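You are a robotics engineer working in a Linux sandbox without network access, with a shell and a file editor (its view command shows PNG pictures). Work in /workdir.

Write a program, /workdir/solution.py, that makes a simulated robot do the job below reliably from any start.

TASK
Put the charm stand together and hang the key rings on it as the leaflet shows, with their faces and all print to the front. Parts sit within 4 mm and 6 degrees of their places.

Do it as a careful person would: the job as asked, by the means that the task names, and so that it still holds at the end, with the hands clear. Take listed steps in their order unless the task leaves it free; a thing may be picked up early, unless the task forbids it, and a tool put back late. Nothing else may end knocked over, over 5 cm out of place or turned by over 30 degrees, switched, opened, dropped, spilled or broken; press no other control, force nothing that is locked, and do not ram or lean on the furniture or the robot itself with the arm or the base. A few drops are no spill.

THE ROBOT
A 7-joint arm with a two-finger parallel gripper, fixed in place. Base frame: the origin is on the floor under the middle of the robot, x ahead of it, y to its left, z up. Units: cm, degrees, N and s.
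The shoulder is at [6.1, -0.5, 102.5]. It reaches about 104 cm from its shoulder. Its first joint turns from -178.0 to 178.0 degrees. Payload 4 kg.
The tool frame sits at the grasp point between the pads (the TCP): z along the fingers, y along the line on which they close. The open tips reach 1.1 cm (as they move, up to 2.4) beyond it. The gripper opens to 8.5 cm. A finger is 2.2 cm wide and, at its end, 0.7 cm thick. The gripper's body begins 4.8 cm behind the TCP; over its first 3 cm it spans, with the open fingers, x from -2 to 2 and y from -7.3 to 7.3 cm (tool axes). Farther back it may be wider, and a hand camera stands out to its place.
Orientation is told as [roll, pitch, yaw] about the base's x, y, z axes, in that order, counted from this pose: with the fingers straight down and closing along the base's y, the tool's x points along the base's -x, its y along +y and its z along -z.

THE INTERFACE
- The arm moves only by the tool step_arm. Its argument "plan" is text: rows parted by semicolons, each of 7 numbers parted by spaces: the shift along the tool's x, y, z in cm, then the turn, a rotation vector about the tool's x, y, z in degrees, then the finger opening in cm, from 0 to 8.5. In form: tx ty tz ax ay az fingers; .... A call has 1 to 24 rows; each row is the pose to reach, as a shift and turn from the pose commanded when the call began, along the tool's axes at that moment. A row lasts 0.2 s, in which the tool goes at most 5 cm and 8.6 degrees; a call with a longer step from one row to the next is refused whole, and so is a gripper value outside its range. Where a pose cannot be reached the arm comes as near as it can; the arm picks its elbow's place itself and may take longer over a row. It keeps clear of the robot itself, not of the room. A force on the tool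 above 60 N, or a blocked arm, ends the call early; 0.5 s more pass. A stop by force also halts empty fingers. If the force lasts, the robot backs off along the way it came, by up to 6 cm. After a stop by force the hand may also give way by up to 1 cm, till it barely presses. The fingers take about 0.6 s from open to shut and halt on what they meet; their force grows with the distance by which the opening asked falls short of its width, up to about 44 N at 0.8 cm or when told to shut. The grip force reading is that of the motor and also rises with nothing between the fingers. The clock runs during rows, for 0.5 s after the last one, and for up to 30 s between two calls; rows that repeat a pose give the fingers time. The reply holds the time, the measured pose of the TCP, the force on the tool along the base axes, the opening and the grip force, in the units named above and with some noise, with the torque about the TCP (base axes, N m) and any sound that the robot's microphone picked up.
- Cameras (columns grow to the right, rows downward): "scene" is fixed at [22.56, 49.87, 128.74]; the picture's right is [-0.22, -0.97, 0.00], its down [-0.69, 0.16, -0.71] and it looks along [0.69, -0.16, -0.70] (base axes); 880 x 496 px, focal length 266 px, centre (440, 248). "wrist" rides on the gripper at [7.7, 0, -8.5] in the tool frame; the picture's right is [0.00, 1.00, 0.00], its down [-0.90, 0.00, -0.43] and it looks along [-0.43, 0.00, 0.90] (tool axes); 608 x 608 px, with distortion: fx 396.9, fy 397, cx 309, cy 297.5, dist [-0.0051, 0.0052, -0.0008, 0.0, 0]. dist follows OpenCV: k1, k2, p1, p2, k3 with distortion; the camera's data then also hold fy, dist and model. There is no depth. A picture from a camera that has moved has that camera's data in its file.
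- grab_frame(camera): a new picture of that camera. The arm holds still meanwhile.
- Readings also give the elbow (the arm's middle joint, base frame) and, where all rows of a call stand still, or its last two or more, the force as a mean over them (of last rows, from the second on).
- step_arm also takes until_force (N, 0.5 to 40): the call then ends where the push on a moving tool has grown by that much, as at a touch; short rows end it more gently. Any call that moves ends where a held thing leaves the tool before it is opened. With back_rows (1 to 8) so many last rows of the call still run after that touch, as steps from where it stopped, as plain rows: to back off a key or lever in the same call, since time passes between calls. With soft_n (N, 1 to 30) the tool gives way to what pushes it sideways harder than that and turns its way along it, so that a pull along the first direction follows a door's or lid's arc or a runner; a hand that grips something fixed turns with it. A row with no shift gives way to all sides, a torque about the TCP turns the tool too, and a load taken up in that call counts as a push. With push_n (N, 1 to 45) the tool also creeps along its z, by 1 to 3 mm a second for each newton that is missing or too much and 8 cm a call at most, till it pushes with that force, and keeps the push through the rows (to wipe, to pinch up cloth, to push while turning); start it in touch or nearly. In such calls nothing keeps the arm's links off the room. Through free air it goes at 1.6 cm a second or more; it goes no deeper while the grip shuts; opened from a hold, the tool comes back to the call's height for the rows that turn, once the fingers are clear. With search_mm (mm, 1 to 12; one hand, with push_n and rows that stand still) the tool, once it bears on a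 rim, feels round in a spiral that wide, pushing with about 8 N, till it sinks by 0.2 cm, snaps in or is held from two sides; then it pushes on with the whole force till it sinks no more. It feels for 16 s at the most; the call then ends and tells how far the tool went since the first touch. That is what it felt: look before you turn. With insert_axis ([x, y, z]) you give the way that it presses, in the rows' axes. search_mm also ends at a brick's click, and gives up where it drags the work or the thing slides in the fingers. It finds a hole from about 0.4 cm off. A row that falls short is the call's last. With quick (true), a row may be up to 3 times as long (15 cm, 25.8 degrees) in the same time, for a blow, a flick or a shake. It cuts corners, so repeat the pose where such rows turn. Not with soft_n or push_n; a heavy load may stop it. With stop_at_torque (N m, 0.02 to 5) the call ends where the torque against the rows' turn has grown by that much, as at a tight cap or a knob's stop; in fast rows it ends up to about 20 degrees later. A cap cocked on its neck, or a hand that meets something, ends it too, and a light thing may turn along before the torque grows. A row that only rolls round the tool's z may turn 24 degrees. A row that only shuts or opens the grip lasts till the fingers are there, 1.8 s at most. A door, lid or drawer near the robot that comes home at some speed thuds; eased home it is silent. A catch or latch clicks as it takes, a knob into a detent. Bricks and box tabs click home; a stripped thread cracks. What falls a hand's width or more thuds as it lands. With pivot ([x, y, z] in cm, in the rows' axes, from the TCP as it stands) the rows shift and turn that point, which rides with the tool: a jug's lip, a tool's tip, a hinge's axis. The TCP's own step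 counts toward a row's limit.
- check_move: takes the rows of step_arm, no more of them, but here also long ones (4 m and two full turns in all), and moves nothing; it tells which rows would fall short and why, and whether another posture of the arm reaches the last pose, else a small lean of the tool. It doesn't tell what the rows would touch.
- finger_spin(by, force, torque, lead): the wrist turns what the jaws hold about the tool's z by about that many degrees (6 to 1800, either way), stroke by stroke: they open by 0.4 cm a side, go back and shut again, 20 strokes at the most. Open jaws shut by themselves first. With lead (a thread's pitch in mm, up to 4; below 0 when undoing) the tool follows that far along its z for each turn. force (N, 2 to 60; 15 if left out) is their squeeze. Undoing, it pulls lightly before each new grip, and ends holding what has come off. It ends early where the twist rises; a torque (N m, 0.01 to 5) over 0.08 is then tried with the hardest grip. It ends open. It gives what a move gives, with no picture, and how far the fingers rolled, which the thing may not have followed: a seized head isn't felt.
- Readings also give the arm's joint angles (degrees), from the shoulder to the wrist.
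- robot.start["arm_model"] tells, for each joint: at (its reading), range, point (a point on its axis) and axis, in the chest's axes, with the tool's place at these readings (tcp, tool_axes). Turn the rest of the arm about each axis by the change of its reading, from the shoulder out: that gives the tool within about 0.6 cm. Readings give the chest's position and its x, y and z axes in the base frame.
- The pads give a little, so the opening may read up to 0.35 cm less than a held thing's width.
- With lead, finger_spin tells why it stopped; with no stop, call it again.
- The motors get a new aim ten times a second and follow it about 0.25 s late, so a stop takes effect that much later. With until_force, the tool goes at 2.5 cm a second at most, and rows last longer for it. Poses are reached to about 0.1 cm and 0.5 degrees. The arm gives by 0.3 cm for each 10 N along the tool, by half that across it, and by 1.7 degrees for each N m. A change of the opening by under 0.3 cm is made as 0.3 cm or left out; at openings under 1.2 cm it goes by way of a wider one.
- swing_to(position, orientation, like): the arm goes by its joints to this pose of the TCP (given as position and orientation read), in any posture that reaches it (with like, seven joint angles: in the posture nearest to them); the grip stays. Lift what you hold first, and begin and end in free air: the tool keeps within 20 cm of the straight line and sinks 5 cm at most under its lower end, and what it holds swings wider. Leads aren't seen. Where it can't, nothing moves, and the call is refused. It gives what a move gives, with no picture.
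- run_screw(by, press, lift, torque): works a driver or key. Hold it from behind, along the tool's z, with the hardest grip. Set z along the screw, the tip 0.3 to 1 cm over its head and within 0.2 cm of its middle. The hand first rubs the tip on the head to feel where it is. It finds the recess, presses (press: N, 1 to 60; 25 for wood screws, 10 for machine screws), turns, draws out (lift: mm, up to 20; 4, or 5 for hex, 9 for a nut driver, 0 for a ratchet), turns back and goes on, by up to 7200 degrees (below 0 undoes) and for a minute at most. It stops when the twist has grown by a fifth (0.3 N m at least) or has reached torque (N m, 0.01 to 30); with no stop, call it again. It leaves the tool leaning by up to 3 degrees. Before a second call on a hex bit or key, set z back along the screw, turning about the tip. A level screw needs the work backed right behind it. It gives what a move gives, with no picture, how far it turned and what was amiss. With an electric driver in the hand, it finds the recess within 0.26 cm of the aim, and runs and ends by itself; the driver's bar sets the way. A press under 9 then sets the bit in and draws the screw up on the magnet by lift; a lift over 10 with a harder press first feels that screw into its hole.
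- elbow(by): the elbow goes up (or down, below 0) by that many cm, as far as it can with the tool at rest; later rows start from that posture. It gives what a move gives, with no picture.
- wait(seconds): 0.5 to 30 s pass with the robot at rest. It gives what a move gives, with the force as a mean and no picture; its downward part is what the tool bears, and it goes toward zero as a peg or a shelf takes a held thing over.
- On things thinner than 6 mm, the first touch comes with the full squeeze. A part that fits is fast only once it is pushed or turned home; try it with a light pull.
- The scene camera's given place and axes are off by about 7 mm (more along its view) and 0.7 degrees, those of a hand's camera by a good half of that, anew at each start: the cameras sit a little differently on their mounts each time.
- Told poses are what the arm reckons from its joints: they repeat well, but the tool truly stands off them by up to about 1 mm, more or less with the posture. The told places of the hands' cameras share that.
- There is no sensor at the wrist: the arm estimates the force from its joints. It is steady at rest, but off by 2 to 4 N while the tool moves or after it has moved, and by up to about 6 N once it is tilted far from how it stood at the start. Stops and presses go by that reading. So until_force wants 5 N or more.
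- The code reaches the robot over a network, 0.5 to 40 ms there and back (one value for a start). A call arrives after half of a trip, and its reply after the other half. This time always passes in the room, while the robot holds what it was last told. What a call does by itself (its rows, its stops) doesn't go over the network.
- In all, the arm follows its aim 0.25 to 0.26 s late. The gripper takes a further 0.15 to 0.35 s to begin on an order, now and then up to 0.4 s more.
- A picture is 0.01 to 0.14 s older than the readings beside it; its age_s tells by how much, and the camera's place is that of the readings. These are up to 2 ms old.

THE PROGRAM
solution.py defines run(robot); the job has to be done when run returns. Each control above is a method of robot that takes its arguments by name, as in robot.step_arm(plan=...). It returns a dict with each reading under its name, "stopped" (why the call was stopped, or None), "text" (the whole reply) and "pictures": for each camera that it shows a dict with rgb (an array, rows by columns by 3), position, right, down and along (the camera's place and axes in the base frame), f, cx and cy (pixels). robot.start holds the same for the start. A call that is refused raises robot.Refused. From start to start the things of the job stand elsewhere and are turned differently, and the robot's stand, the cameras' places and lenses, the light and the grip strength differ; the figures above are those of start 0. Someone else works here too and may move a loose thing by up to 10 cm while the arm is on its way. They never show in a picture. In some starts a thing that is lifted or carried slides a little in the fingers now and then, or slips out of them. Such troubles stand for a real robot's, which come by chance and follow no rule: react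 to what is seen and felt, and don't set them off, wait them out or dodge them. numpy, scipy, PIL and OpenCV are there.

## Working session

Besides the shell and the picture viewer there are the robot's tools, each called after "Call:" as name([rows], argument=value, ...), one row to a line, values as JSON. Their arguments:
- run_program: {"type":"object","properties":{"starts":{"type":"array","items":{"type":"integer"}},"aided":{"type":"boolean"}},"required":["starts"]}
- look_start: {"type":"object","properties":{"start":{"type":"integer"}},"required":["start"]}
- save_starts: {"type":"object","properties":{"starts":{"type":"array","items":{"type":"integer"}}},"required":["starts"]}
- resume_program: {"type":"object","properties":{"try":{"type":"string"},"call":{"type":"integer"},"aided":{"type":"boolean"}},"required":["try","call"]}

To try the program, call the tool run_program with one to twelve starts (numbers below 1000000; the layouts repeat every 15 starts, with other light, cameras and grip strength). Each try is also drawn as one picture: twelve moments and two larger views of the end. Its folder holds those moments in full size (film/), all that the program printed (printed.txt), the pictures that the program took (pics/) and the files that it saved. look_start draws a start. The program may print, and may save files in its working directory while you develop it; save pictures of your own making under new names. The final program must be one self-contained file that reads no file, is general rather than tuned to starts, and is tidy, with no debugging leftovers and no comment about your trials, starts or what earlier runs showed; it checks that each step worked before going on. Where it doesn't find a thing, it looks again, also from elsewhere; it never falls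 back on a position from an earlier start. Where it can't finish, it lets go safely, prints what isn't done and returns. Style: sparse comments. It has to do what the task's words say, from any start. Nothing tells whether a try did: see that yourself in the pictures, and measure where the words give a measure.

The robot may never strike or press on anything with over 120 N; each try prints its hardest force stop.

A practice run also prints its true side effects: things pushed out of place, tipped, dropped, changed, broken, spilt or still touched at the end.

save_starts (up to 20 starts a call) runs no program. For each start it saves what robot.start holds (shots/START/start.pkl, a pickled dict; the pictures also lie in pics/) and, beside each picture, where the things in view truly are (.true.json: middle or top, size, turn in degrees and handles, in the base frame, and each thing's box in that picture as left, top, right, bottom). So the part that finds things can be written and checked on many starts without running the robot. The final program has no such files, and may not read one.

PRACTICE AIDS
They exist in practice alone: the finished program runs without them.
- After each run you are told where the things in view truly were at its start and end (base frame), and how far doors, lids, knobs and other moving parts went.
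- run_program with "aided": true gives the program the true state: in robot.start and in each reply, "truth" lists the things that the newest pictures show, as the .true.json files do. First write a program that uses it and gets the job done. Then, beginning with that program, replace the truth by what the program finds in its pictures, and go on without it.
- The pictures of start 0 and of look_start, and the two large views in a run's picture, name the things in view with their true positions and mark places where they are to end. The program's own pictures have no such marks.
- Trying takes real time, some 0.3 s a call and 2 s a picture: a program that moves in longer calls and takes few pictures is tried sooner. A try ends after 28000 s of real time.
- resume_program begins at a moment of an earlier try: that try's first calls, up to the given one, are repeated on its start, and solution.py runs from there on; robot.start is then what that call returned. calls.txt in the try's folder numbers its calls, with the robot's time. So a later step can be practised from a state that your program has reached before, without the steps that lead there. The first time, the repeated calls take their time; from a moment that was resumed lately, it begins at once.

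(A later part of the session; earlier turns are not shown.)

Call:
run_program(starts=[200,201,202,203,204,205,206,207,208,209,210,211])

```text
start 200: the program ran to its end; ended at 726 s after 504 calls; force stops 0; side effects: none; picture: runs/046_start200/film.png
truly, at the start (base frame, cm): slotted stand base middle [63.7, 38.6, 75.2], turned -28.0 degrees; stepped side panel middle [82.3, 22.7, 85.4], turned -20.0 degrees; stepped side panel middle [89.4, 20.1, 85.4], turned -20.0 degrees; peg rail middle [40.5, 43.8, 76.1], turned 49.0 degrees; peg rail middle [36.0, 47.8, 76.1], turned 49.0 degrees; header sign middle [30.5, 52.6, 78.4], turned 49.0 degrees; price tag middle [70.6, 15.5, 76.5], turned -58.0 degrees; pink clay dish middle [63.3, 11.8, 75.1], turned -65.0 degrees; green clay dish middle [74.7, -6.3, 75.1], turned 152.0 degrees; orange cat key ring middle [38.2, 30.1, 77.3], turned -49.0 degrees; green cat key ring middle [50.4, 16.1, 77.3], turned -49.0 degrees; orange cat key ring middle [42.3, 25.4, 77.3], turned -49.0 degrees; green cat key ring middle [46.3, 20.7, 77.3], turned -49.0 degrees; blue bear key ring middle [46.8, 29.4, 77.3], turned -49.0 degrees; yellow bear key ring middle [50.8, 24.7, 77.3], turned -49.0 degrees; blue bear key ring middle [54.9, 20.0, 77.3], turned -49.0 degrees
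truly, at the end (base frame, cm): slotted stand base middle [63.6, 38.7, 75.2], turned -14.0 degrees; stepped side panel middle [75.3, 39.0, 85.4], turned -14.0 degrees; stepped side panel middle [53.5, 44.4, 85.4], turned -14.0 degrees; peg rail middle [64.3, 41.4, 95.1], turned -14.0 degrees; peg rail middle [63.3, 37.5, 86.3], turned -14.0 degrees; header sign middle [65.2, 45.2, 97.5], turned -14.0 degrees; price tag middle [62.1, 32.3, 77.5], turned -14.0 degrees; pink clay dish middle [56.2, 35.0, 77.0], turned -21.0 degrees; green clay dish middle [68.5, 32.0, 77.0], turned -157.0 degrees; orange cat key ring middle [56.2, 39.6, 84.4], turned -13.0 degrees; green cat key ring middle [60.9, 37.7, 84.4], turned -12.0 degrees; orange cat key ring middle [65.8, 36.5, 84.4], turned -11.0 degrees; green cat key ring middle [70.5, 35.4, 84.4], turned -13.0 degrees; blue bear key ring middle [66.6, 40.4, 93.2], turned -11.0 degrees; yellow bear key ring middle [61.8, 41.6, 93.2], turned -11.0 degrees; blue bear key ring middle [56.9, 42.8, 93.2], turned -14.0 degrees
Trouble: the orange key ring was not gripped.
Trouble: the orange key ring was not gripped.
Trouble: the orange key ring was not gripped.
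Trouble: the orange key ring was not gripped.
Trouble: the orange key ring was not gripped.
Trouble: the orange key ring was not gripped.
Trouble: the orange key ring was not gripped.
Not in place: orange key ring

start 201: the program ran to its end; ended at 686 s after 448 calls; force stops 0; side effects: none; picture: runs/046_start201/film.png
truly, at the start (base frame, cm): slotted stand base middle [70.3, 33.5, 75.2], turned 53.0 degrees; stepped side panel middle [83.2, 15.2, 85.4], turned -57.0 degrees; stepped side panel middle [87.4, 8.8, 85.4], turned -57.0 degrees; peg rail middle [41.4, 36.5, 76.1], turned 31.0 degrees; peg rail middle [38.3, 41.7, 76.1], turned 31.0 degrees; header sign middle [34.6, 48.0, 78.4], turned 31.0 degrees; price tag middle [72.2, 9.2, 76.5], turned -22.0 degrees; pink clay dish middle [78.0, -12.5, 75.1], turned -81.0 degrees; green clay dish middle [69.6, -4.1, 75.1], turned 39.0 degrees; orange cat key ring middle [44.2, 25.3, 77.3], turned -61.0 degrees; green cat key ring middle [53.2, 9.0, 77.3], turned -61.0 degrees; orange cat key ring middle [47.2, 19.8, 77.3], turned -61.0 degrees; green cat key ring middle [50.2, 14.4, 77.3], turned -61.0 degrees; blue bear key ring middle [52.5, 22.7, 77.3], turned -61.0 degrees; yellow bear key ring middle [55.4, 17.3, 77.3], turned -61.0 degrees; blue bear key ring middle [58.4, 11.9, 77.3], turned -61.0 degrees
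truly, at the end (base frame, cm): slotted stand base middle [69.6, 33.6, 75.2], turned -12.0 degrees; stepped side panel middle [81.2, 34.3, 85.4], turned -12.0 degrees; stepped side panel middle [59.3, 38.8, 85.4], turned -12.0 degrees; peg rail middle [70.2, 36.2, 95.1], turned -12.0 degrees; peg rail middle [69.3, 32.3, 86.3], turned -12.0 degrees; header sign middle [71.0, 40.1, 97.5], turned -12.0 degrees; price tag middle [68.3, 27.2, 77.5], turned -11.0 degrees; pink clay dish middle [62.4, 29.5, 77.0], turned -38.0 degrees; green clay dish middle [74.7, 27.0, 77.0], turned 92.0 degrees; orange cat key ring middle [61.9, 33.5, 84.4], turned -12.0 degrees; green cat key ring middle [66.8, 32.5, 84.4], turned -11.0 degrees; orange cat key ring middle [71.8, 31.4, 84.4], turned -9.0 degrees; green cat key ring middle [76.5, 30.4, 84.4], turned -10.0 degrees; blue bear key ring middle [72.5, 35.4, 93.2], turned -13.0 degrees; yellow bear key ring middle [77.4, 34.4, 93.2], turned -13.0 degrees; blue bear key ring middle [62.6, 37.3, 93.2], turned -14.0 degrees
The stand is built and the key rings are hung.

start 202: the program ran to its end; ended at 643 s after 435 calls; force stops 0; side effects: none; picture: runs/046_start202/film.png
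truly, at the start (base frame, cm): slotted stand base middle [68.8, 32.1, 75.2], turned -49.0 degrees; stepped side panel middle [82.6, 15.4, 85.4], turned -41.0 degrees; stepped side panel middle [88.3, 10.4, 85.4], turned -41.0 degrees; peg rail middle [40.6, 40.1, 76.1], turned 46.0 degrees; peg rail middle [36.3, 44.3, 76.1], turned 46.0 degrees; header sign middle [31.1, 49.4, 78.4], turned 46.0 degrees; price tag middle [75.0, 3.8, 76.5], turned -37.0 degrees; pink clay dish middle [83.5, -1.2, 75.1], turned 68.0 degrees; green clay dish middle [63.6, -0.9, 75.1], turned -90.0 degrees; orange cat key ring middle [43.6, 25.4, 77.3], turned -55.0 degrees; green cat key ring middle [54.2, 10.1, 77.3], turned -55.0 degrees; orange cat key ring middle [47.1, 20.3, 77.3], turned -55.0 degrees; green cat key ring middle [50.6, 15.2, 77.3], turned -55.0 degrees; blue bear key ring middle [52.0, 23.7, 77.3], turned -55.0 degrees; yellow bear key ring middle [55.6, 18.6, 77.3], turned -55.0 degrees; blue bear key ring middle [59.1, 13.5, 77.3], turned -55.0 degrees
truly, at the end (base frame, cm): slotted stand base middle [66.8, 36.2, 75.2], turned -14.0 degrees; stepped side panel middle [78.5, 36.4, 85.4], turned -14.0 degrees; stepped side panel middle [56.7, 41.8, 85.4], turned -14.0 degrees; peg rail middle [67.5, 38.8, 95.1], turned -14.0 degrees; peg rail middle [66.5, 34.9, 86.3], turned -14.0 degrees; header sign middle [68.5, 42.6, 97.5], turned -14.0 degrees; price tag middle [65.2, 29.8, 77.5], turned -14.0 degrees; pink clay dish middle [59.4, 32.4, 77.0], turned 124.0 degrees; green clay dish middle [71.6, 29.4, 77.0], turned -43.0 degrees; orange cat key ring middle [59.1, 36.4, 84.4], turned -15.0 degrees; green cat key ring middle [64.0, 35.2, 84.4],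 turned -14.0 degrees; orange cat key ring middle [68.8, 33.9, 84.4], turned -14.0 degrees; green cat key ring middle [73.6, 32.5, 84.4], turned -13.0 degrees; blue bear key ring middle [69.8, 37.9, 93.2], turned -14.0 degrees; yellow bear key ring middle [65.0, 39.1, 93.2], turned -15.0 degrees; blue bear key ring middle [60.2, 40.2, 93.2], turned -16.0 degrees
The stand is built and the key rings are hung.

start 203: the program ran to its end; ended at 663 s after 432 calls; force stops 0; side effects: none; picture: runs/046_start203/film.png
truly, at the start (base frame, cm): slotted stand base middle [65.7, 33.1, 75.2], turned -44.0 degrees; stepped side panel middle [76.6, 17.6, 85.4], turned -39.0 degrees; stepped side panel middle [82.4, 12.8, 85.4], turned -39.0 degrees; peg rail middle [52.6, 49.9, 76.1], turned 47.0 degrees; peg rail middle [48.2, 53.9, 76.1], turned 47.0 degrees; header sign middle [42.8, 58.9, 78.4], turned 47.0 degrees; price tag middle [72.3, 6.3, 76.5], turned -12.0 degrees; pink clay dish middle [67.7, -5.0, 75.1], turned 126.0 degrees; green clay dish middle [101.3, 13.1, 75.1], turned -131.0 degrees; orange cat key ring middle [43.4, 20.7, 77.3], turned -35.0 degrees; green cat key ring middle [58.5, 9.9, 77.3], turned -35.0 degrees; orange cat key ring middle [48.4, 17.1, 77.3], turned -35.0 degrees; green cat key ring middle [53.5, 13.5, 77.3], turned -35.0 degrees; blue bear key ring middle [51.9, 22.0, 77.3], turned -35.0 degrees; yellow bear key ring middle [56.9, 18.4, 77.3], turned -35.0 degrees; blue bear key ring middle [62.0, 14.8, 77.3], turned -35.0 degrees
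truly, at the end (base frame, cm): slotted stand base middle [63.5, 33.5, 75.2], turned -21.0 degrees; stepped side panel middle [75.0, 32.3, 85.4], turned -21.0 degrees; stepped side panel middle [54.1, 40.4, 85.4], turned -21.0 degrees; peg rail middle [64.5, 36.1, 95.1], turned -21.0 degrees; peg rail middle [63.0, 32.3, 86.3], turned -21.0 degrees; header sign middle [65.9, 39.7, 97.5], turned -21.0 degrees; price tag middle [61.1, 27.4, 77.5], turned -21.0 degrees; pink clay dish middle [55.8, 30.7, 77.0], turned 165.0 degrees; green clay dish middle [67.4, 26.2, 77.0], turned -46.0 degrees; orange cat key ring middle [65.2, 31.1, 84.4], turned -22.0 degrees; green cat key ring middle [69.9, 29.3, 84.4], turned -21.0 degrees; orange cat key ring middle [55.9, 34.7, 84.4], turned -21.0 degrees; green cat key ring middle [60.6, 32.8, 84.4], turned -24.0 degrees; blue bear key ring middle [57.4, 38.3, 93.2], turned -20.0 degrees; yellow bear key ring middle [62.0, 36.7, 93.2], turned -23.0 degrees; blue bear key ring middle [66.6, 34.9, 93.2], turned -22.0 degrees
The stand is built and the key rings are hung.

start 204: the program ran to its end; ended at 629 s after 406 calls; force stops 0; side effects: none; picture: runs/046_start204/film.png
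truly, at the start (base frame, cm): slotted stand base middle [56.2, 38.9, 75.2], turned -3.0 degrees; stepped side panel middle [75.0, 25.1, 85.4], turned -48.0 degrees; stepped side panel middle [80.1, 19.4, 85.4], turned -48.0 degrees; peg rail middle [33.8, 46.8, 76.1], turned 44.0 degrees; peg rail middle [29.6, 51.2, 76.1], turned 44.0 degrees; header sign middle [24.6, 56.5, 78.4], turned 44.0 degrees; price tag middle [61.6, 8.7, 76.5], turned -23.0 degrees; pink clay dish middle [70.5, -6.5, 75.1], turned 152.0 degrees; green clay dish middle [82.9, 8.2, 75.1], turned -160.0 degrees; orange cat key ring middle [26.8, 26.3, 77.3], turned -48.0 degrees; green cat key ring middle [39.2, 12.5, 77.3], turned -48.0 degrees; orange cat key ring middle [30.9, 21.7, 77.3], turned -48.0 degrees; green cat key ring middle [35.1, 17.1, 77.3], turned -48.0 degrees; blue bear key ring middle [35.4, 25.7, 77.3], turned -48.0 degrees; yellow bear key ring middle [39.5, 21.1, 77.3], turned -48.0 degrees; blue bear key ring middle [43.7, 16.5, 77.3], turned -48.0 degrees
truly, at the end (base frame, cm): slotted stand base middle [56.4, 39.2, 75.2], turned -2.0 degrees; stepped side panel middle [67.7, 41.8, 85.4], turned -2.0 degrees; stepped side panel middle [45.3, 42.6, 85.4], turned -2.0 degrees; peg rail middle [56.5, 41.9, 95.1], turned -2.0 degrees; peg rail middle [56.4, 37.9, 86.3], turned -2.0 degrees; header sign middle [56.6, 45.8, 97.5], turned -2.0 degrees; price tag middle [56.2, 32.6, 77.5], turned -2.0 degrees; pink clay dish middle [49.9, 34.0, 77.0], turned -153.0 degrees; green clay dish middle [62.5, 33.5, 77.0], turned -96.0 degrees; orange cat key ring middle [48.9, 37.8, 84.4], turned -2.0 degrees; green cat key ring middle [53.8, 37.7, 84.4], turned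 -1.0 degrees; orange cat key ring middle [58.8, 37.5, 84.4], turned -2.0 degrees; green cat key ring middle [63.9, 37.3, 84.4], turned -2.0 degrees; blue bear key ring middle [58.9, 41.6, 93.2], turned -2.0 degrees; yellow bear key ring middle [64.0, 41.3, 93.2], turned -2.0 degrees; blue bear key ring middle [49.0, 41.8, 93.2], turned -2.0 degrees
The stand is built and the key rings are hung.

start 205: the program ran to its end; ended at 720 s after 472 calls; force stops 0; side effects: none; picture: runs/046_start205/film.png
truly, at the start (base frame, cm): slotted stand base middle [66.3, 41.8, 75.2], turned 166.0 degrees; stepped side panel middle [82.4, 21.9, 85.4], turned -77.0 degrees; stepped side panel middle [84.1, 14.5, 85.4], turned -77.0 degrees; peg rail middle [44.3, 49.8, 76.1], turned 43.0 degrees; peg rail middle [40.3, 54.2, 76.1], turned 43.0 degrees; header sign middle [35.3, 59.5, 78.4], turned 43.0 degrees; price tag middle [73.0, 7.7, 76.5], turned -62.0 degrees; pink clay dish middle [67.0, 0.7, 75.1], turned -153.0 degrees; green clay dish middle [76.8, -6.2, 75.1], turned 99.0 degrees; orange cat key ring middle [44.2, 24.4, 77.3], turned -47.0 degrees; green cat key ring middle [56.9, 10.8, 77.3], turned -47.0 degrees; orange cat key ring middle [48.4, 19.9, 77.3], turned -47.0 degrees; green cat key ring middle [52.7, 15.3, 77.3], turned -47.0 degrees; blue bear key ring middle [52.8, 24.0, 77.3], turned -47.0 degrees; yellow bear key ring middle [57.0, 19.4, 77.3], turned -47.0 degrees; blue bear key ring middle [61.3, 14.9, 77.3], turned -47.0 degrees
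truly, at the end (base frame, cm): slotted stand base middle [65.4, 41.1, 75.2], turned -4.0 degrees; stepped side panel middle [76.8, 43.4, 85.4], turned -4.0 degrees; stepped side panel middle [54.4, 44.8, 85.4], turned -4.0 degrees; peg rail middle [65.6, 43.8, 95.1], turned -4.0 degrees; peg rail middle [65.4, 39.8, 86.3], turned -4.0 degrees; header sign middle [65.8, 47.7, 97.5], turned -4.0 degrees; price tag middle [65.1, 34.5, 77.5], turned -4.0 degrees; pink clay dish middle [58.8, 36.0, 77.0], turned -99.0 degrees; green clay dish middle [71.4, 35.3, 77.0], turned 161.0 degrees; orange cat key ring middle [67.9, 39.2, 84.4], turned -2.0 degrees; green cat key ring middle [72.8, 38.7, 84.4], turned -3.0 degrees; orange cat key ring middle [57.8, 39.7, 84.4], turned -4.0 degrees; green cat key ring middle [62.8, 39.6, 84.4], turned -5.0 degrees; blue bear key ring middle [58.0, 43.9, 93.2], turned -5.0 degrees; yellow bear key ring middle [63.0, 43.6, 93.2], turned -5.0 degrees; blue bear key ring middle [68.0, 43.4, 93.2], turned -5.0 degrees
Trouble: the base is not where it was.
The stand is built and the key rings are hung.

start 206: the program ran to its end; ended at 675 s after 447 calls; force stops 0; side effects: none; picture: runs/046_start206/film.png
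truly, at the start (base frame, cm): slotted stand base middle [62.3, 33.5, 75.2], turned 133.0 degrees; stepped side panel middle [86.0, 31.3, 85.4], turned -48.0 degrees; stepped side panel middle [91.0, 25.6, 85.4], turned -48.0 degrees; peg rail middle [39.9, 43.3, 76.1], turned 21.0 degrees; peg rail middle [37.7, 48.8, 76.1], turned 21.0 degrees; header sign middle [35.0, 55.7, 78.4], turned 21.0 degrees; price tag middle [78.1, 19.9, 76.5], turned -70.0 degrees; pink clay dish middle [72.9, 8.9, 75.1], turned -91.0 degrees; green clay dish middle [74.6, -7.4, 75.1], turned -120.0 degrees; orange cat key ring middle [45.0, 24.1, 77.3], turned -53.0 degrees; green cat key ring middle [56.2, 9.3, 77.3], turned -53.0 degrees; orange cat key ring middle [48.7, 19.2, 77.3], turned -53.0 degrees; green cat key ring middle [52.5, 14.2, 77.3], turned -53.0 degrees; blue bear key ring middle [53.5, 22.8, 77.3], turned -53.0 degrees; yellow bear key ring middle [57.3, 17.8, 77.3], turned -53.0 degrees; blue bear key ring middle [61.0, 12.9, 77.3], turned -53.0 degrees
truly, at the end (base frame, cm): slotted stand base middle [66.3, 37.9, 75.2], turned -11.0 degrees; stepped side panel middle [77.9, 38.8, 85.4], turned -11.0 degrees; stepped side panel middle [55.9, 43.0, 85.4], turned -11.0 degrees; peg rail middle [66.8, 40.6, 95.1], turned -11.0 degrees; peg rail middle [66.0, 36.7, 86.3], turned -11.0 degrees; header sign middle [67.5, 44.5, 97.5], turned -11.0 degrees; price tag middle [65.1, 31.4, 77.5], turned -11.0 degrees; pink clay dish middle [59.1, 33.8, 77.0], turned -43.0 degrees; green clay dish middle [71.5, 31.5, 77.1], turned -68.0 degrees; orange cat key ring middle [58.6, 37.7, 84.4], turned -11.0 degrees; green cat key ring middle [63.4, 36.8, 84.4],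 turned -11.0 degrees; orange cat key ring middle [68.5, 35.9, 84.4], turned -10.0 degrees; green cat key ring middle [73.3, 34.9, 84.4], turned -11.0 degrees; blue bear key ring middle [59.3, 41.6, 93.2], turned -11.0 degrees; yellow bear key ring middle [64.3, 40.6, 93.2], turned -13.0 degrees; blue bear key ring middle [69.1, 39.8, 93.2], turned -11.0 degrees
The stand is built and the key rings are hung.

start 207: the program ran to its end; ended at 795 s after 499 calls; force stops 0; side effects: none; picture: runs/046_start207/film.png
truly, at the start (base frame, cm): slotted stand base middle [65.3, 41.8, 75.2], turned -49.0 degrees; stepped side panel middle [74.8, 20.4, 85.4], turned -26.0 degrees; stepped side panel middle [81.6, 17.0, 85.4], turned -26.0 degrees; peg rail middle [46.1, 48.1, 76.1], turned 48.0 degrees; peg rail middle [41.7, 52.2, 76.1], turned 48.0 degrees; header sign middle [36.3, 57.1, 78.4], turned 48.0 degrees; price tag middle [69.3, 9.0, 76.5], turned -6.0 degrees; pink clay dish middle [76.3, -2.0, 75.1], turned -163.0 degrees; green clay dish middle [53.7, 29.6, 75.1], turned 95.0 degrees; orange cat key ring middle [34.2, 24.1, 77.3], turned -37.0 degrees; green cat key ring middle [49.1, 12.9, 77.3], turned -37.0 degrees; orange cat key ring middle [39.1, 20.4, 77.3], turned -37.0 degrees; green cat key ring middle [44.1, 16.6, 77.3], turned -37.0 degrees; blue bear key ring middle [42.8, 25.1, 77.3], turned -37.0 degrees; yellow bear key ring middle [47.7, 21.4, 77.3], turned -37.0 degrees; blue bear key ring middle [52.7, 17.7, 77.3], turned -37.0 degrees
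truly, at the end (base frame, cm): slotted stand base middle [62.4, 41.1, 75.2], turned -14.0 degrees; stepped side panel middle [74.1, 41.4, 85.4], turned -14.0 degrees; stepped side panel middle [52.3, 46.6, 85.4], turned -14.0 degrees; peg rail middle [63.1, 43.7, 95.1], turned -14.0 degrees; peg rail middle [62.1, 39.8, 86.3], turned -14.0 degrees; header sign middle [64.0, 47.5, 97.5], turned -14.0 degrees; price tag middle [61.0, 34.7, 77.5], turned -13.0 degrees; pink clay dish middle [55.1, 37.3, 77.0], turned -120.0 degrees; green clay dish middle [67.3, 34.3, 77.0], turned 157.0 degrees; orange cat key ring middle [64.6, 38.8, 84.4], turned -12.0 degrees; green cat key ring middle [59.6, 40.1, 84.4], turned -15.0 degrees; orange cat key ring middle [54.7, 41.2, 84.4], turned -14.0 degrees; green cat key ring middle [69.4, 37.6, 84.4], turned -13.0 degrees; blue bear key ring middle [65.5, 42.7, 93.2], turned -14.0 degrees; yellow bear key ring middle [60.5, 43.6, 93.2], turned -21.0 degrees; blue bear key ring middle [55.7, 44.9, 93.2], turned -17.0 degrees
Trouble: the load slipped out of the fingers.
Trouble: the rail holder is not where it was.
The stand is built and the key rings are hung.

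start 208: the program ran to its end; ended at 649 s after 434 calls; force stops 0; side effects: none; picture: runs/046_start208/film.png
truly, at the start (base frame, cm): slotted stand base middle [71.5, 28.0, 75.2], turned -127.0 degrees; stepped side panel middle [75.6, 6.4, 85.4], turned -42.0 degrees; stepped side panel middle [81.2, 1.3, 85.4], turned -42.0 degrees; peg rail middle [48.4, 34.0, 76.1], turned 51.0 degrees; peg rail middle [43.8, 37.8, 76.1], turned 51.0 degrees; header sign middle [38.1, 42.4, 78.4], turned 51.0 degrees; price tag middle [70.0, -8.8, 76.5], turned -51.0 degrees; pink clay dish middle [73.8, -18.7, 75.1], turned -19.0 degrees; green clay dish middle [89.3, -4.4, 75.1], turned 52.0 degrees; orange cat key ring middle [41.0, 12.5, 77.3], turned -43.0 degrees; green cat key ring middle [54.6, -0.2, 77.3], turned -43.0 degrees; orange cat key ring middle [45.6, 8.2, 77.3], turned -43.0 degrees; green cat key ring middle [50.1, 4.0, 77.3], turned -43.0 degrees; blue bear key ring middle [49.7, 12.6, 77.3], turned -43.0 degrees; yellow bear key ring middle [54.2, 8.4, 77.3], turned -43.0 degrees; blue bear key ring middle [58.7, 4.1, 77.3], turned -43.0 degrees
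truly, at the end (base frame, cm): slotted stand base middle [65.4, 26.3, 75.2], turned -32.0 degrees; stepped side panel middle [76.5, 22.8, 85.4], turned -32.0 degrees; stepped side panel middle [57.6, 34.8, 85.4], turned -32.0 degrees; peg rail middle [66.9, 28.6, 95.1], turned -32.0 degrees; peg rail middle [64.7, 25.2, 86.3], turned -32.0 degrees; header sign middle [68.9, 31.9, 97.5], turned -32.0 degrees; price tag middle [61.9, 20.7, 77.5], turned -33.0 degrees; pink clay dish middle [57.2, 25.0, 77.0], turned 9.0 degrees; green clay dish middle [67.7, 18.3, 77.0], turned 80.0 degrees; orange cat key ring middle [66.8, 23.6, 84.4], turned -31.0 degrees; green cat key ring middle [70.9, 20.7, 84.4], turned -32.0 degrees; orange cat key ring middle [58.2, 28.9, 84.4], turned -32.0 degrees; green cat key ring middle [62.4, 26.3, 84.4], turned -34.0 degrees; blue bear key ring middle [68.7, 26.9, 93.2], turned -34.0 degrees; yellow bear key ring middle [64.5, 29.6, 93.2], turned -34.0 degrees; blue bear key ring middle [60.3, 32.3, 93.2], turned -33.0 degrees
The stand is built and the key rings are hung.

start 209: the program ran to its end; ended at 621 s after 408 calls; force stops 0; side effects: none; picture: runs/046_start209/film.png
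truly, at the start (base frame, cm): slotted stand base middle [61.3, 37.9, 75.2], turned 60.0 degrees; stepped side panel middle [76.7, 20.1, 85.4], turned -49.0 degrees; stepped side panel middle [81.7, 14.4, 85.4], turned -49.0 degrees; peg rail middle [34.8, 38.4, 76.1], turned 32.0 degrees; peg rail middle [31.6, 43.5, 76.1], turned 32.0 degrees; header sign middle [27.8, 49.8, 78.4], turned 32.0 degrees; price tag middle [65.7, 7.5, 76.5], turned -20.0 degrees; pink clay dish middle [82.1, 3.6, 75.1], turned 70.0 degrees; green clay dish middle [68.1, -8.3, 75.1], turned -157.0 degrees; orange cat key ring middle [39.8, 20.5, 77.3], turned -42.0 degrees; green cat key ring middle [53.6, 8.0, 77.3], turned -42.0 degrees; orange cat key ring middle [44.4, 16.3, 77.3], turned -42.0 degrees; green cat key ring middle [49.0, 12.2, 77.3], turned -42.0 degrees; blue bear key ring middle [48.4, 20.8, 77.3], turned -42.0 degrees; yellow bear key ring middle [53.0, 16.6, 77.3], turned -42.0 degrees; blue bear key ring middle [57.6, 12.4, 77.3], turned -42.0 degrees
truly, at the end (base frame, cm): slotted stand base middle [62.3, 38.0, 75.2], turned -13.0 degrees; stepped side panel middle [73.9, 38.4, 85.4], turned -13.0 degrees; stepped side panel middle [52.0, 43.5, 85.4], turned -13.0 degrees; peg rail middle [62.9, 40.7, 95.1], turned -13.0 degrees; peg rail middle [62.0, 36.8, 86.3], turned -13.0 degrees; header sign middle [63.8, 44.5, 97.5], turned -13.0 degrees; price tag middle [60.8, 31.6, 77.5], turned -14.0 degrees; pink clay dish middle [55.0, 34.2, 77.0], turned 114.0 degrees; green clay dish middle [67.1, 31.3, 77.0], turned -105.0 degrees; orange cat key ring middle [54.5, 38.0, 84.4], turned -13.0 degrees; green cat key ring middle [59.3, 36.9, 84.4], turned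 -16.0 degrees; orange cat key ring middle [64.2, 35.8, 84.4], turned -14.0 degrees; green cat key ring middle [69.2, 34.4, 84.4], turned -14.0 degrees; blue bear key ring middle [65.2, 39.7, 93.2], turned -13.0 degrees; yellow bear key ring middle [60.2, 40.8, 93.2], turned -15.0 degrees; blue bear key ring middle [55.4, 42.0, 93.2], turned -15.0 degrees
The stand is built and the key rings are hung.

start 210: the program ran to its end; ended at 590 s after 399 calls; force stops 0; side effects: none; picture: runs/046_start210/film.png
truly, at the start (base frame, cm): slotted stand base middle [64.3, 31.9, 75.2], turned -32.0 degrees; stepped side panel middle [84.2, 20.0, 85.4], turned -74.0 degrees; stepped side panel middle [86.2, 12.7, 85.4], turned -74.0 degrees; peg rail middle [43.1, 41.3, 76.1], turned 41.0 degrees; peg rail middle [39.1, 45.9, 76.1], turned 41.0 degrees; header sign middle [34.3, 51.4, 78.4], turned 41.0 degrees; price tag middle [69.1, 5.0, 76.5], turned -45.0 degrees; pink clay dish middle [73.6, -7.9, 75.1], turned -110.0 degrees; green clay dish middle [67.1, -2.8, 75.1], turned 66.0 degrees; orange cat key ring middle [44.4, 19.3, 77.3], turned -44.0 degrees; green cat key ring middle [57.7, 6.3, 77.3], turned -44.0 degrees; orange cat key ring middle [48.9, 14.9, 77.3], turned -44.0 degrees; green cat key ring middle [53.3, 10.6, 77.3], turned -44.0 degrees; blue bear key ring middle [53.1, 19.2, 77.3], turned -44.0 degrees; yellow bear key ring middle [57.5, 14.9, 77.3], turned -44.0 degrees; blue bear key ring middle [61.9, 10.5, 77.3], turned -44.0 degrees
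truly, at the end (base frame, cm): slotted stand base middle [64.5, 32.1, 75.2], turned -32.0 degrees; stepped side panel middle [75.6, 28.8, 85.4], turned -32.0 degrees; stepped side panel middle [56.5, 40.6, 85.4], turned -32.0 degrees; peg rail middle [65.9, 34.4, 95.1], turned -32.0 degrees; peg rail middle [63.8, 31.0, 86.3], turned -32.0 degrees; header sign middle [67.9, 37.8, 97.5], turned -32.0 degrees; price tag middle [61.0, 26.6, 77.5], turned -32.0 degrees; pink clay dish middle [56.3, 30.8, 77.0], turned -82.0 degrees; green clay dish middle [66.9, 24.2, 77.0], turned 94.0 degrees; orange cat key ring middle [65.7, 29.4, 84.4], turned -32.0 degrees; green cat key ring middle [70.0, 26.7, 84.4], turned -30.0 degrees; orange cat key ring middle [57.2, 34.7, 84.4], turned -31.0 degrees; green cat key ring middle [61.4, 32.1, 84.4], turned -32.0 degrees; blue bear key ring middle [59.3, 38.0, 93.2], turned -32.0 degrees; yellow bear key ring middle [63.6, 35.5, 93.2], turned -32.0 degrees; blue bear key ring middle [67.8, 32.8, 93.2], turned -30.0 degrees
The stand is built and the key rings are hung.

start 211: the program ran to its end; ended at 647 s after 434 calls; force stops 0; side effects: none; picture: runs/046_start211/film.png
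truly, at the start (base frame, cm): slotted stand base middle [62.4, 38.4, 75.2], turned 62.0 degrees; stepped side panel middle [73.6, 18.0, 85.4], turned -39.0 degrees; stepped side panel middle [79.6, 13.3, 85.4], turned -39.0 degrees; peg rail middle [32.8, 38.3, 76.1], turned 50.0 degrees; peg rail middle [28.2, 42.1, 76.1], turned 50.0 degrees; header sign middle [22.6, 46.8, 78.4], turned 50.0 degrees; price tag middle [57.2, 9.4, 76.5], turned -31.0 degrees; pink clay dish middle [73.6, 0.7, 75.1], turned -130.0 degrees; green clay dish middle [51.5, -0.5, 75.1], turned 35.0 degrees; orange cat key ring middle [32.0, 21.8, 77.3], turned -27.0 degrees; green cat key ring middle [48.5, 13.3, 77.3], turned -27.0 degrees; orange cat key ring middle [37.5, 19.0, 77.3], turned -27.0 degrees; green cat key ring middle [43.0, 16.1, 77.3], turned -27.0 degrees; blue bear key ring middle [40.3, 24.3, 77.3], turned -27.0 degrees; yellow bear key ring middle [45.8, 21.4, 77.3], turned -27.0 degrees; blue bear key ring middle [51.3, 18.6, 77.3], turned -27.0 degrees
truly, at the end (base frame, cm): slotted stand base middle [61.6, 39.8, 75.2], turned -12.0 degrees; stepped side panel middle [73.2, 40.4, 85.4], turned -12.0 degrees; stepped side panel middle [51.3, 45.1, 85.4], turned -12.0 degrees; peg rail middle [62.2, 42.5, 95.1], turned -12.0 degrees; peg rail middle [61.3, 38.5, 86.3], turned -12.0 degrees; header sign middle [63.0, 46.3, 97.5], turned -12.0 degrees; price tag middle [60.3, 33.3, 77.5], turned -12.0 degrees; pink clay dish middle [54.4, 35.8, 77.0], turned -84.0 degrees; green clay dish middle [66.6, 33.1, 77.0], turned 77.0 degrees; orange cat key ring middle [63.8, 37.6, 84.4], turned -11.0 degrees; green cat key ring middle [58.7, 38.7, 84.4], turned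 -13.0 degrees; orange cat key ring middle [53.8, 39.7, 84.4], turned -14.0 degrees; green cat key ring middle [68.7, 36.5, 84.4], turned -9.0 degrees; blue bear key ring middle [64.6, 41.6, 93.2], turned -10.0 degrees; yellow bear key ring middle [59.6, 42.7, 93.2], turned -13.0 degrees; blue bear key ring middle [54.7, 43.6, 93.2], turned -12.0 degrees
The stand is built and the key rings are hung.
```

```bash
cd /workdir
cp solution.py dev/final046.py; ls runs/046_start200 runs/046_start200/pics | head -20; ls runs/046_start200/pics | wc -l; head -c 700 runs/046_start200/calls.txt; cat runs/046_start200/pics/$(ls runs/046_start200/pics | grep json | tail -1); cat dev/src/e_world.py
```

```text
runs/046_start200:
calls.txt
film
film.png
pics
printed.txt
solution.py

runs/046_start200/pics:
000_scene.json
000_scene.png
000_wrist.json
000_wrist.png
006_wrist.json
006_wrist.png
009_wrist.json
009_wrist.png
013_wrist.json
013_wrist.png
017_wrist.json
270
1 2.1 s step_arm
2 8.8 s swing_to
3 8.8 s check_move
4 11.1 s step_arm
5 11.2 s grab_frame
6 11.2 s check_move
7 13.8 s step_arm
8 13.8 s grab_frame
9 13.8 s check_move
10 16.7 s step_arm
11 16.8 s grab_frame
12 16.8 s check_move
13 19.5 s step_arm
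14 19.5 s grab_frame
15 19.6 s check_move
16 22.1 s step_arm
17 22.1 s grab_frame
18 37.2 s grab_frame
19 55.6 s check_move
20 55.7 s check_move
21 60.1 s step_arm
22 60.1 s grab_frame
23 61.8 s step_arm
24 61.8 s grab_frame
25 63.0 s step_arm
26 64.9 s step_arm
27 66.4 s step_arm
28 66.4 s grab_frame
29 68.7 s step_arm
30 70.3 s step_arm
31 72.2 s step_arm
32 72.2 s grab_frame
33 88.4 s check_move
34 88.7 s check_move
35 93.0 s step_arm
36 93.0 s{"position": [69.19, 29.64, 106.88], "right": [0.972, -0.2351, -0.0009], "down": [-0.1934, -0.7971, -0.572], "along": [0.1336, 0.5561, -0.8203], "f": 396.9, "cx": 309.0, "cy": 297.5, "fy": 397.0, "dist": [-0.0051, 0.0052, -0.0008, 0.0, 0], "model": "radial", "age_s": 0.032}

# ---------------------------------------------------------------- the table and what is on it

def misfit(shape, A, B):
    """Shift of the shape's middle and its turn from frame A to frame B."""
    d = gap(A @ frame(shape.middle), B @ frame(shape.middle))
    return d * (1, 1, 1, 1, 1, shape is not DISH)


class Thing:
    """A shape whose frame is kept relative to what carries it; `place` is where on the base it has been set.

    A part that is `lost` may lie as in one of the `hints`; `missed` lists the grasps that have failed on it."""

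    def __init__(self, name, shape, local=None, parent=None, colour=None):
        self.name, self.shape, self.local, self.parent, self.colour = name, shape, local, parent, colour
        self.place, self.lost, self.fallen, self.tint = None, False, False, None
        self.hints, self.missed = [], []

    @property
    def hung(self):
        return self.shape in (CAT, BEAR) and self.place is not None

    @property
    def T(self):
        return self.local if self.parent is None else self.parent.T @ self.local

    @property
    def root(self):
        return self if self.parent is None else self.parent.root

    @property
    def known(self):
        return self.root.T is not None and not (self.lost and self.hints)

    @property
    def seat(self):
        """Its frame within its root's."""
        return np.eye(4) if self.parent is None else self.parent.seat @ self.local

    def seated(self, slack=0.4):
        d = misfit(self.shape, self.place, self.local)
        return max(norm(d[:2]), d[2], norm(d[3:]) / 13) < slack

    def put(self, T, parent=None):
        self.parent, self.local = parent, T if parent is None else inv(parent.T) @ T


class World:
    def __init__(self):
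        self.things = []

    def add(self, *args, **options):
        self.things.append(Thing(*args, **options))
        return self.things[-1]

    def family(self, root):
        return [t for t in self.things if t.root is root]

    def whole(self, root):
        """The shape of a thing with all that it carries and that can't swing."""
        return group([(t.shape, t.seat) for t in self.family(root) if not t.hung])

    def solids(self, without=()):
        return [(t.T, t.shape.boxes) for t in self.things if t not in without and t.known]


def distances(solids, P, r):
    """How far spheres are from the solids and the table, up to 4 cm."""
    least = np.minimum(P[..., 2] - r - TABLE, 4.0)
    for T, boxes in solids:
        lo, hi = (boxes[:, 0] - boxes[:, 1]).min(0), (boxes[:, 0] + boxes[:, 1]).max(0)
        near = norm(P - carry(T, (lo + hi) / 2)) - r - norm(hi - lo) / 2 < least
        if near.any():
            least[near] = np.minimum(least[near], box_distance(P[near], T, boxes) - (r + 0 * least)[near])
    return least


def clearance(solids, balls, poses):
    """For each pose, the least distance of the spheres, given in the tool's frame."""
    return distances(solids, np.array([carry(T, balls[:, :3]) for T in poses]), balls[:, 3]).min(1)


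def path_poses(waypoints, step=1.0):
    poses = [waypoints[0]]
    for A, B in zip(waypoints, waypoints[1:]):
        d = gap(A, B)
        count = int(np.ceil((norm(d[:3]) + 0.25 * norm(d[3:])) / step + 1e-6))
        poses += [A @ nudge(d * (i + 1) / count) for i in range(count)]
    return poses


def raised(T, z):
    """T lifted to that height, and drawn in if the arm's reach asks for it."""
    T = shift(z=max(0, z - T[2, 3])) @ T
    for _ in range(30):
        wrist = T[:3, 3] - WRIST_BACK * T[:3, 2] - SHOULDER
        if norm(wrist) < REACH[1]:
            break
        T = frame(-heading(bearing(wrist + SHOULDER))) @ T
    return T


def span(poses):
    """The way gone at each pose, a degree counting as a quarter of a centimetre."""
    steps = [gap(A, B) for A, B in zip(poses, poses[1:])]
    return np.cumsum([0] + [norm(d[:3]) + 0.25 * norm(d[3:]) for d in steps])


def halfway(A, B):
    """A tool frame between two; a large turn goes by way of the camera's being uppermost."""
    if norm(gap(A, B)[3:]) < 110:
        return between(A, B, 0.5)
    p = (A[:3, 3] + B[:3, 3]) / 2
    x, y, z = A[:3, 2] + B[:3, 2] + 0.5 * heading(bearing(p))
    return aim(p, np.degrees(np.arctan2(y, x)), np.degrees(np.arctan2(np.hypot(x, y), -z)))


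def route(solids, balls, start, goal, margin=2.5):
    """Waypoints from start to goal that keep clear and within reach."""
    options = [[goal]]
    for out, back in itertools.product((0, 7), repeat=2):
        first, last = start @ shift(z=-out), goal @ shift(z=-back)
        for z in np.arange(min(first[2, 3], last[2, 3]), 124, 4):
            A, B = raised(first, z), raised(last, z)
            middle = halfway(A, B)
            outward = heading(bearing(middle[:3, 3]))
            options += [[first, A, frame(outward * d) @ middle, B, last, goal] for d in (0, -7, 7, -14)]
    ends = 0.8 * clearance(solids, balls, [start, goal]) - 0.05
    reach = min(0, reach_margin(start), reach_margin(goal)) - 0.3
    best = -np.inf, None
    for waypoints in sorted(options, key=lambda option: span([start, *option])[-1]):
        if min(map(reach_margin, path_poses([start, *waypoints], 6))) < reach:
            continue
        poses = path_poses([start, *waypoints], 2)
        gone = span(poses)
        need = np.minimum(margin, np.minimum(ends[0] + 0.15 * gone, ends[1] + 0.15 * (gone[-1] - gone)))
        room = clearance(solids, balls, poses)
        if (room - need).min() >= 0:
            return waypoints
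        if room.min() > min(0.5, *ends) - 0.3:
            best = max(best, (np.minimum(room - need, 0).min(), waypoints), key=lambda b: b[0])
    if best[1] is None:
        raise Trouble('there is no clear way for the arm')
    return best[1]
```

```bash
cd /workdir && cat dev/src/d_arm.py; grep -n "RING_PUSH\|FORK\|CHARM_PLACES =\|RING_Z\b.*=" dev/src/*.py
```

```text
# ---------------------------------------------------------------- the arm

SHOULDER = np.array([6.0, 0.0, 102.5])
WRIST_BACK, UPPER_ARM, FOREARM = 31.0, 42.08, 31.43
REACH = (24.8, 72.0)
LENS = frame((7.7, 0, -8.45), np.array([[0, -0.9027, -0.4303], [1, 0, 0], [0, -0.4303, 0.9027]]))


def aim(p, azimuth, tilt):
    """Tool frame at p: fingers leaning by `tilt` from straight down towards `azimuth`, camera uppermost."""
    return frame(p, turn(Z * azimuth) @ turn(Y * (180 - tilt)) @ np.diag([-1.0, -1.0, 1.0]))


def aim_eye(eye, azimuth, tilt):
    T = aim((0, 0, 0), azimuth, tilt)
    return frame(eye - carry(T, LENS[:3, 3])) @ T


def bearing(p):
    return np.degrees(np.arctan2(p[1] - SHOULDER[1], p[0] - SHOULDER[0]))


def reach_margin(T):
    """By how much (cm) the arm, elbow up, can take that tool frame; below 0 if it can't."""
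    wrist = T[:3, 3] - WRIST_BACK * T[:3, 2] - SHOULDER
    d = norm(wrist)
    way = wrist / d
    up = Z - way * way[2]
    a = np.arccos(np.clip((d * d + FOREARM ** 2 - UPPER_ARM ** 2) / (2 * d * FOREARM), -1, 1))
    bend = np.degrees(np.arccos(np.clip((way * np.cos(a) - up / norm(up) * np.sin(a)) @ T[:3, 2], -1, 1)))
    return min(REACH[1] - d, d - REACH[0], (112 - bend) / 3)


def between(A, B, t):
    return A @ nudge(gap(A, B) * t)


class Chain:
    """The arm's joints, to foresee the postures that a path leads to."""

    def __init__(self, start):
        model = start['arm_model']
        chest = frame(start['chest position'], np.array(start['chest axes']).T)
        self.at, self.range = np.array(model['at']), np.array(model['range'])
        self.points, self.axes = carry(chest, model['point']), np.array(model['axis']) @ chest[:3, :3].T
        self.tool = chest @ frame(model['tcp'], np.array(model['tool_axes']).T)

    def pose(self, q):
        G, points, axes = np.eye(4), [], []
        for p, axis, angle in zip(self.points, self.axes, q - self.at):
            points.append(carry(G, p))
            axes.append(G[:3, :3] @ axis)
            R = turn(axis * angle)
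            G = G @ frame(p - R @ p, R)
        return G @ self.tool, np.array(points), np.array(axes)

    def follow(self, q, poses):
        """Joint angles and points at each pose, as the joints move the least."""
        angles, joints = [], []
        for goal in poses:
            T, points, axes = self.pose(q)
            J = np.r_[np.cross(axes, T[:3, 3] - points).T / 100, axes.T]
            error = np.r_[(goal[:3, 3] - T[:3, 3]) / 100, np.radians(turn_of(goal[:3, :3] @ T[:3, :3].T))]
            q = q + np.degrees(J.T @ np.linalg.solve(J @ J.T + 1e-4 * np.eye(6), error))
            angles.append(q)
            joints.append(points)
        return np.array(angles), np.array(joints)

    def postures(self, T):
        """Joint angles for T, with the elbow up or some way to either side and the wrist bent either way."""
        found = []
        for side in (0, 0.6, -0.6, 1, -1, 1.3, -1.3):
            q = np.array([bearing(T[:3, 3]) + 60 * side, 40 * abs(side), 70 * side, 95, -40 * side, 60, 10 * side])
            path = [between(self.pose(q)[0], T, min(t, 1)) for t in np.arange(0.1, 1.4, 0.1)]
            found.append(self.follow(q, path)[0][-1])
        return [wrap(q) for q in found] + [wrap(q * (1, 1, 1, 1, 1, -1, 1) + (0, 0, 0, 0, 180, 0, 180)) for q in found]


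class Arm:
    """Moves and pictures. `T` is where the tool truly is by the camera's reckoning, `span` the width of its load."""

    def __init__(self, robot):
        self.robot, self.chain = robot, Chain(robot.start)
        self.parent, self.root, self.seat = None, self, np.eye(4)
        self.mount, self.lens, self.bias = np.eye(4), None, np.eye(4)
        self.note(robot.start)
        self.grip, self.span = min(self.width, 8.5), 0

    def note(self, reading):
        self.told = tool_frame(reading)
        self.aimed = self.told
        self.width = reading['width']
        self.q, self.text = np.array(reading['joint angles'], float), reading['text']
        return reading

    @property
    def T(self):
        return self.told @ self.bias

    @property
    def slipped(self):
        return self.width < self.span - 0.5

    def plan(self, poses):
        """The rows as text; their turns run on beyond half a turn."""
        rows = np.array([[*gap(self.aimed @ self.bias, T), self.grip] for T in poses])
        for before, now in zip(rows[:, 3:6], rows[1:, 3:6]):
            if norm(now - before) > 200:
                now *= 1 - 360 / norm(now)
        return '; '.join(' '.join('%.3f' % v for v in row) for row in rows)

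    def reaches(self, poses):
        """Whether the arm, from its present posture, can go through these poses."""
        picks = np.unique(np.linspace(0, len(poses) - 1, 24).round().astype(int))
        try:
            return 'fall short' not in self.robot.check_move(plan=self.plan([poses[i] for i in picks]))['text']
        except self.robot.Refused:
            return False

    def rows(self, poses, free=True, **options):
        """Rows count from the pose last aimed at; in free air that reckoning is drawn towards the readings."""
        reading = self.note(self.robot.step_arm(plan=self.plan(poses), **options))
        if self.slipped:
            raise Trouble('the load slipped out of the fingers')
        aimed = poses[-1] @ inv(self.bias)
        d = gap(aimed, self.told)
        if not (reading['stopped'] or 'push_n' in options or 'out of reach' in self.text):
            resting = free and len(poses) > 2 and np.allclose(poses[-1], poses[-3])
            gain = 0.3 if norm(d[:3]) < 0.15 and norm(d[3:]) < 0.55 else 0.9
            self.aimed = between(aimed, self.told, resting * gain)
        return reading

    def trace(self, waypoints, step, angle):
        """Rows along the waypoints, starting and ending gently."""
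        points = [self.aimed @ self.bias, *waypoints]
        gaps = [gap(A, B) for A, B in zip(points, points[1:])]
        ends = np.r_[0, np.cumsum([max(norm(d[:3]) / step, norm(d[3:]) / angle, 1e-6) for d in gaps])]
        pace = np.ones(1)
        while pace.sum() < ends[-1]:
            i = np.arange(len(pace) + 1)
            pace = np.minimum(1.0, 0.4 * (1 + np.minimum(i, i[::-1])))
        out = []
        for s in np.cumsum(pace) / pace.sum() * ends[-1]:
            k = min(np.searchsorted(ends, s, 'right'), len(gaps)) - 1
            out.append(points[k] @ nudge(gaps[k] * (s - ends[k]) / (ends[k + 1] - ends[k])))
        return out

    def move(self, *waypoints, step=4.0, angle=7.0, rest=2, free=True, **options):
        """True if the move ran to its end."""
        poses = self.trace(waypoints, step, angle)
        poses += poses[-1:] * rest
        while poses:
            count = len(poses) if len(poses) <= 22 else min(22, len(poses) - 4)
            part, poses = poses[:count], poses[count:]
            d = gap(self.aimed @ self.bias, part[0])
            if norm(d[:3]) > 4.9 or norm(d[3:]) > 8.5:
                part.insert(0, part[0] @ nudge(gap(part[0], self.aimed @ self.bias) / 2))
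            if self.rows(part, free, **options)['stopped'] or span([self.T, part[-1]])[-1] > 5:
                return False
        return True

    def fingers(self, opening):
        self.grip = opening
        self.rows([self.aimed @ self.bias] * 3, free=False)

    def repose(self, T, kind):
        """Swings to T in that kind of posture, if need be by way of a pose in which the wrist is straight."""
        azimuth = np.clip(bearing(T[:3, 3]), 0, 35)
        straight = aim(SHOULDER * (1, 1, 0) + 64 * heading(azimuth) + 123 * Z, azimuth, 66)
        last = T, self.chain.postures(T)[kind]
        detour = [(straight, self.q), (straight, self.chain.postures(straight)[kind]), last]
        return self.swing(*last) and np.abs(self.q - last[1])[4:].max() < 90 or all(self.swing(*leg) for leg in detour)

    def swing(self, T, posture):
        """False if the arm finds no way there."""
        orientation = Rotation.from_matrix(T[:3, :3] @ DOWNWARD).as_euler('xyz', degrees=True).tolist()
        try:
            self.note(self.robot.swing_to(position=T[:3, 3].tolist(), orientation=orientation, like=posture.tolist()))
        except self.robot.Refused:
            return False
        return True

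    def picture(self):
        view = View(self.robot.grab_frame(camera='wrist')['pictures']['wrist'], self.told, self.width, self.mount)
        if self.lens is not None:
            view.tool = view.cam @ inv(self.lens)
            view.remount(self.mount)
            self.bias = inv(self.told) @ view.tool
        return view
dev/src/b_shapes.py:10:RING_Z, RING_R, HANG = 4.55, 1.22, 0.87
dev/src/b_shapes.py:140:CHARM_PLACES = [(colour, rail @ shift(x, -1.7, PEG_Z - HANG - RING_Z))
dev/src/e2_ways.py:7:FORK = 1.3
dev/src/e2_ways.py:8:RING_PUSH = aim((0, -0.09, RING_Z + 0.7), 90, 60) @ shift(x=-1.05, z=-tip_reach(FORK))
dev/src/f_job.py:607:            arm.grip = FORK
dev/src/f_job.py:608:            self.travel(self.base.T @ place @ shift(y=-3.5) @ RING_PUSH)
dev/src/f_job.py:620:            stops = [self.base.T @ place @ shift(y=y) @ RING_PUSH for y in (-1.3, depth, depth - 0.6)]
```

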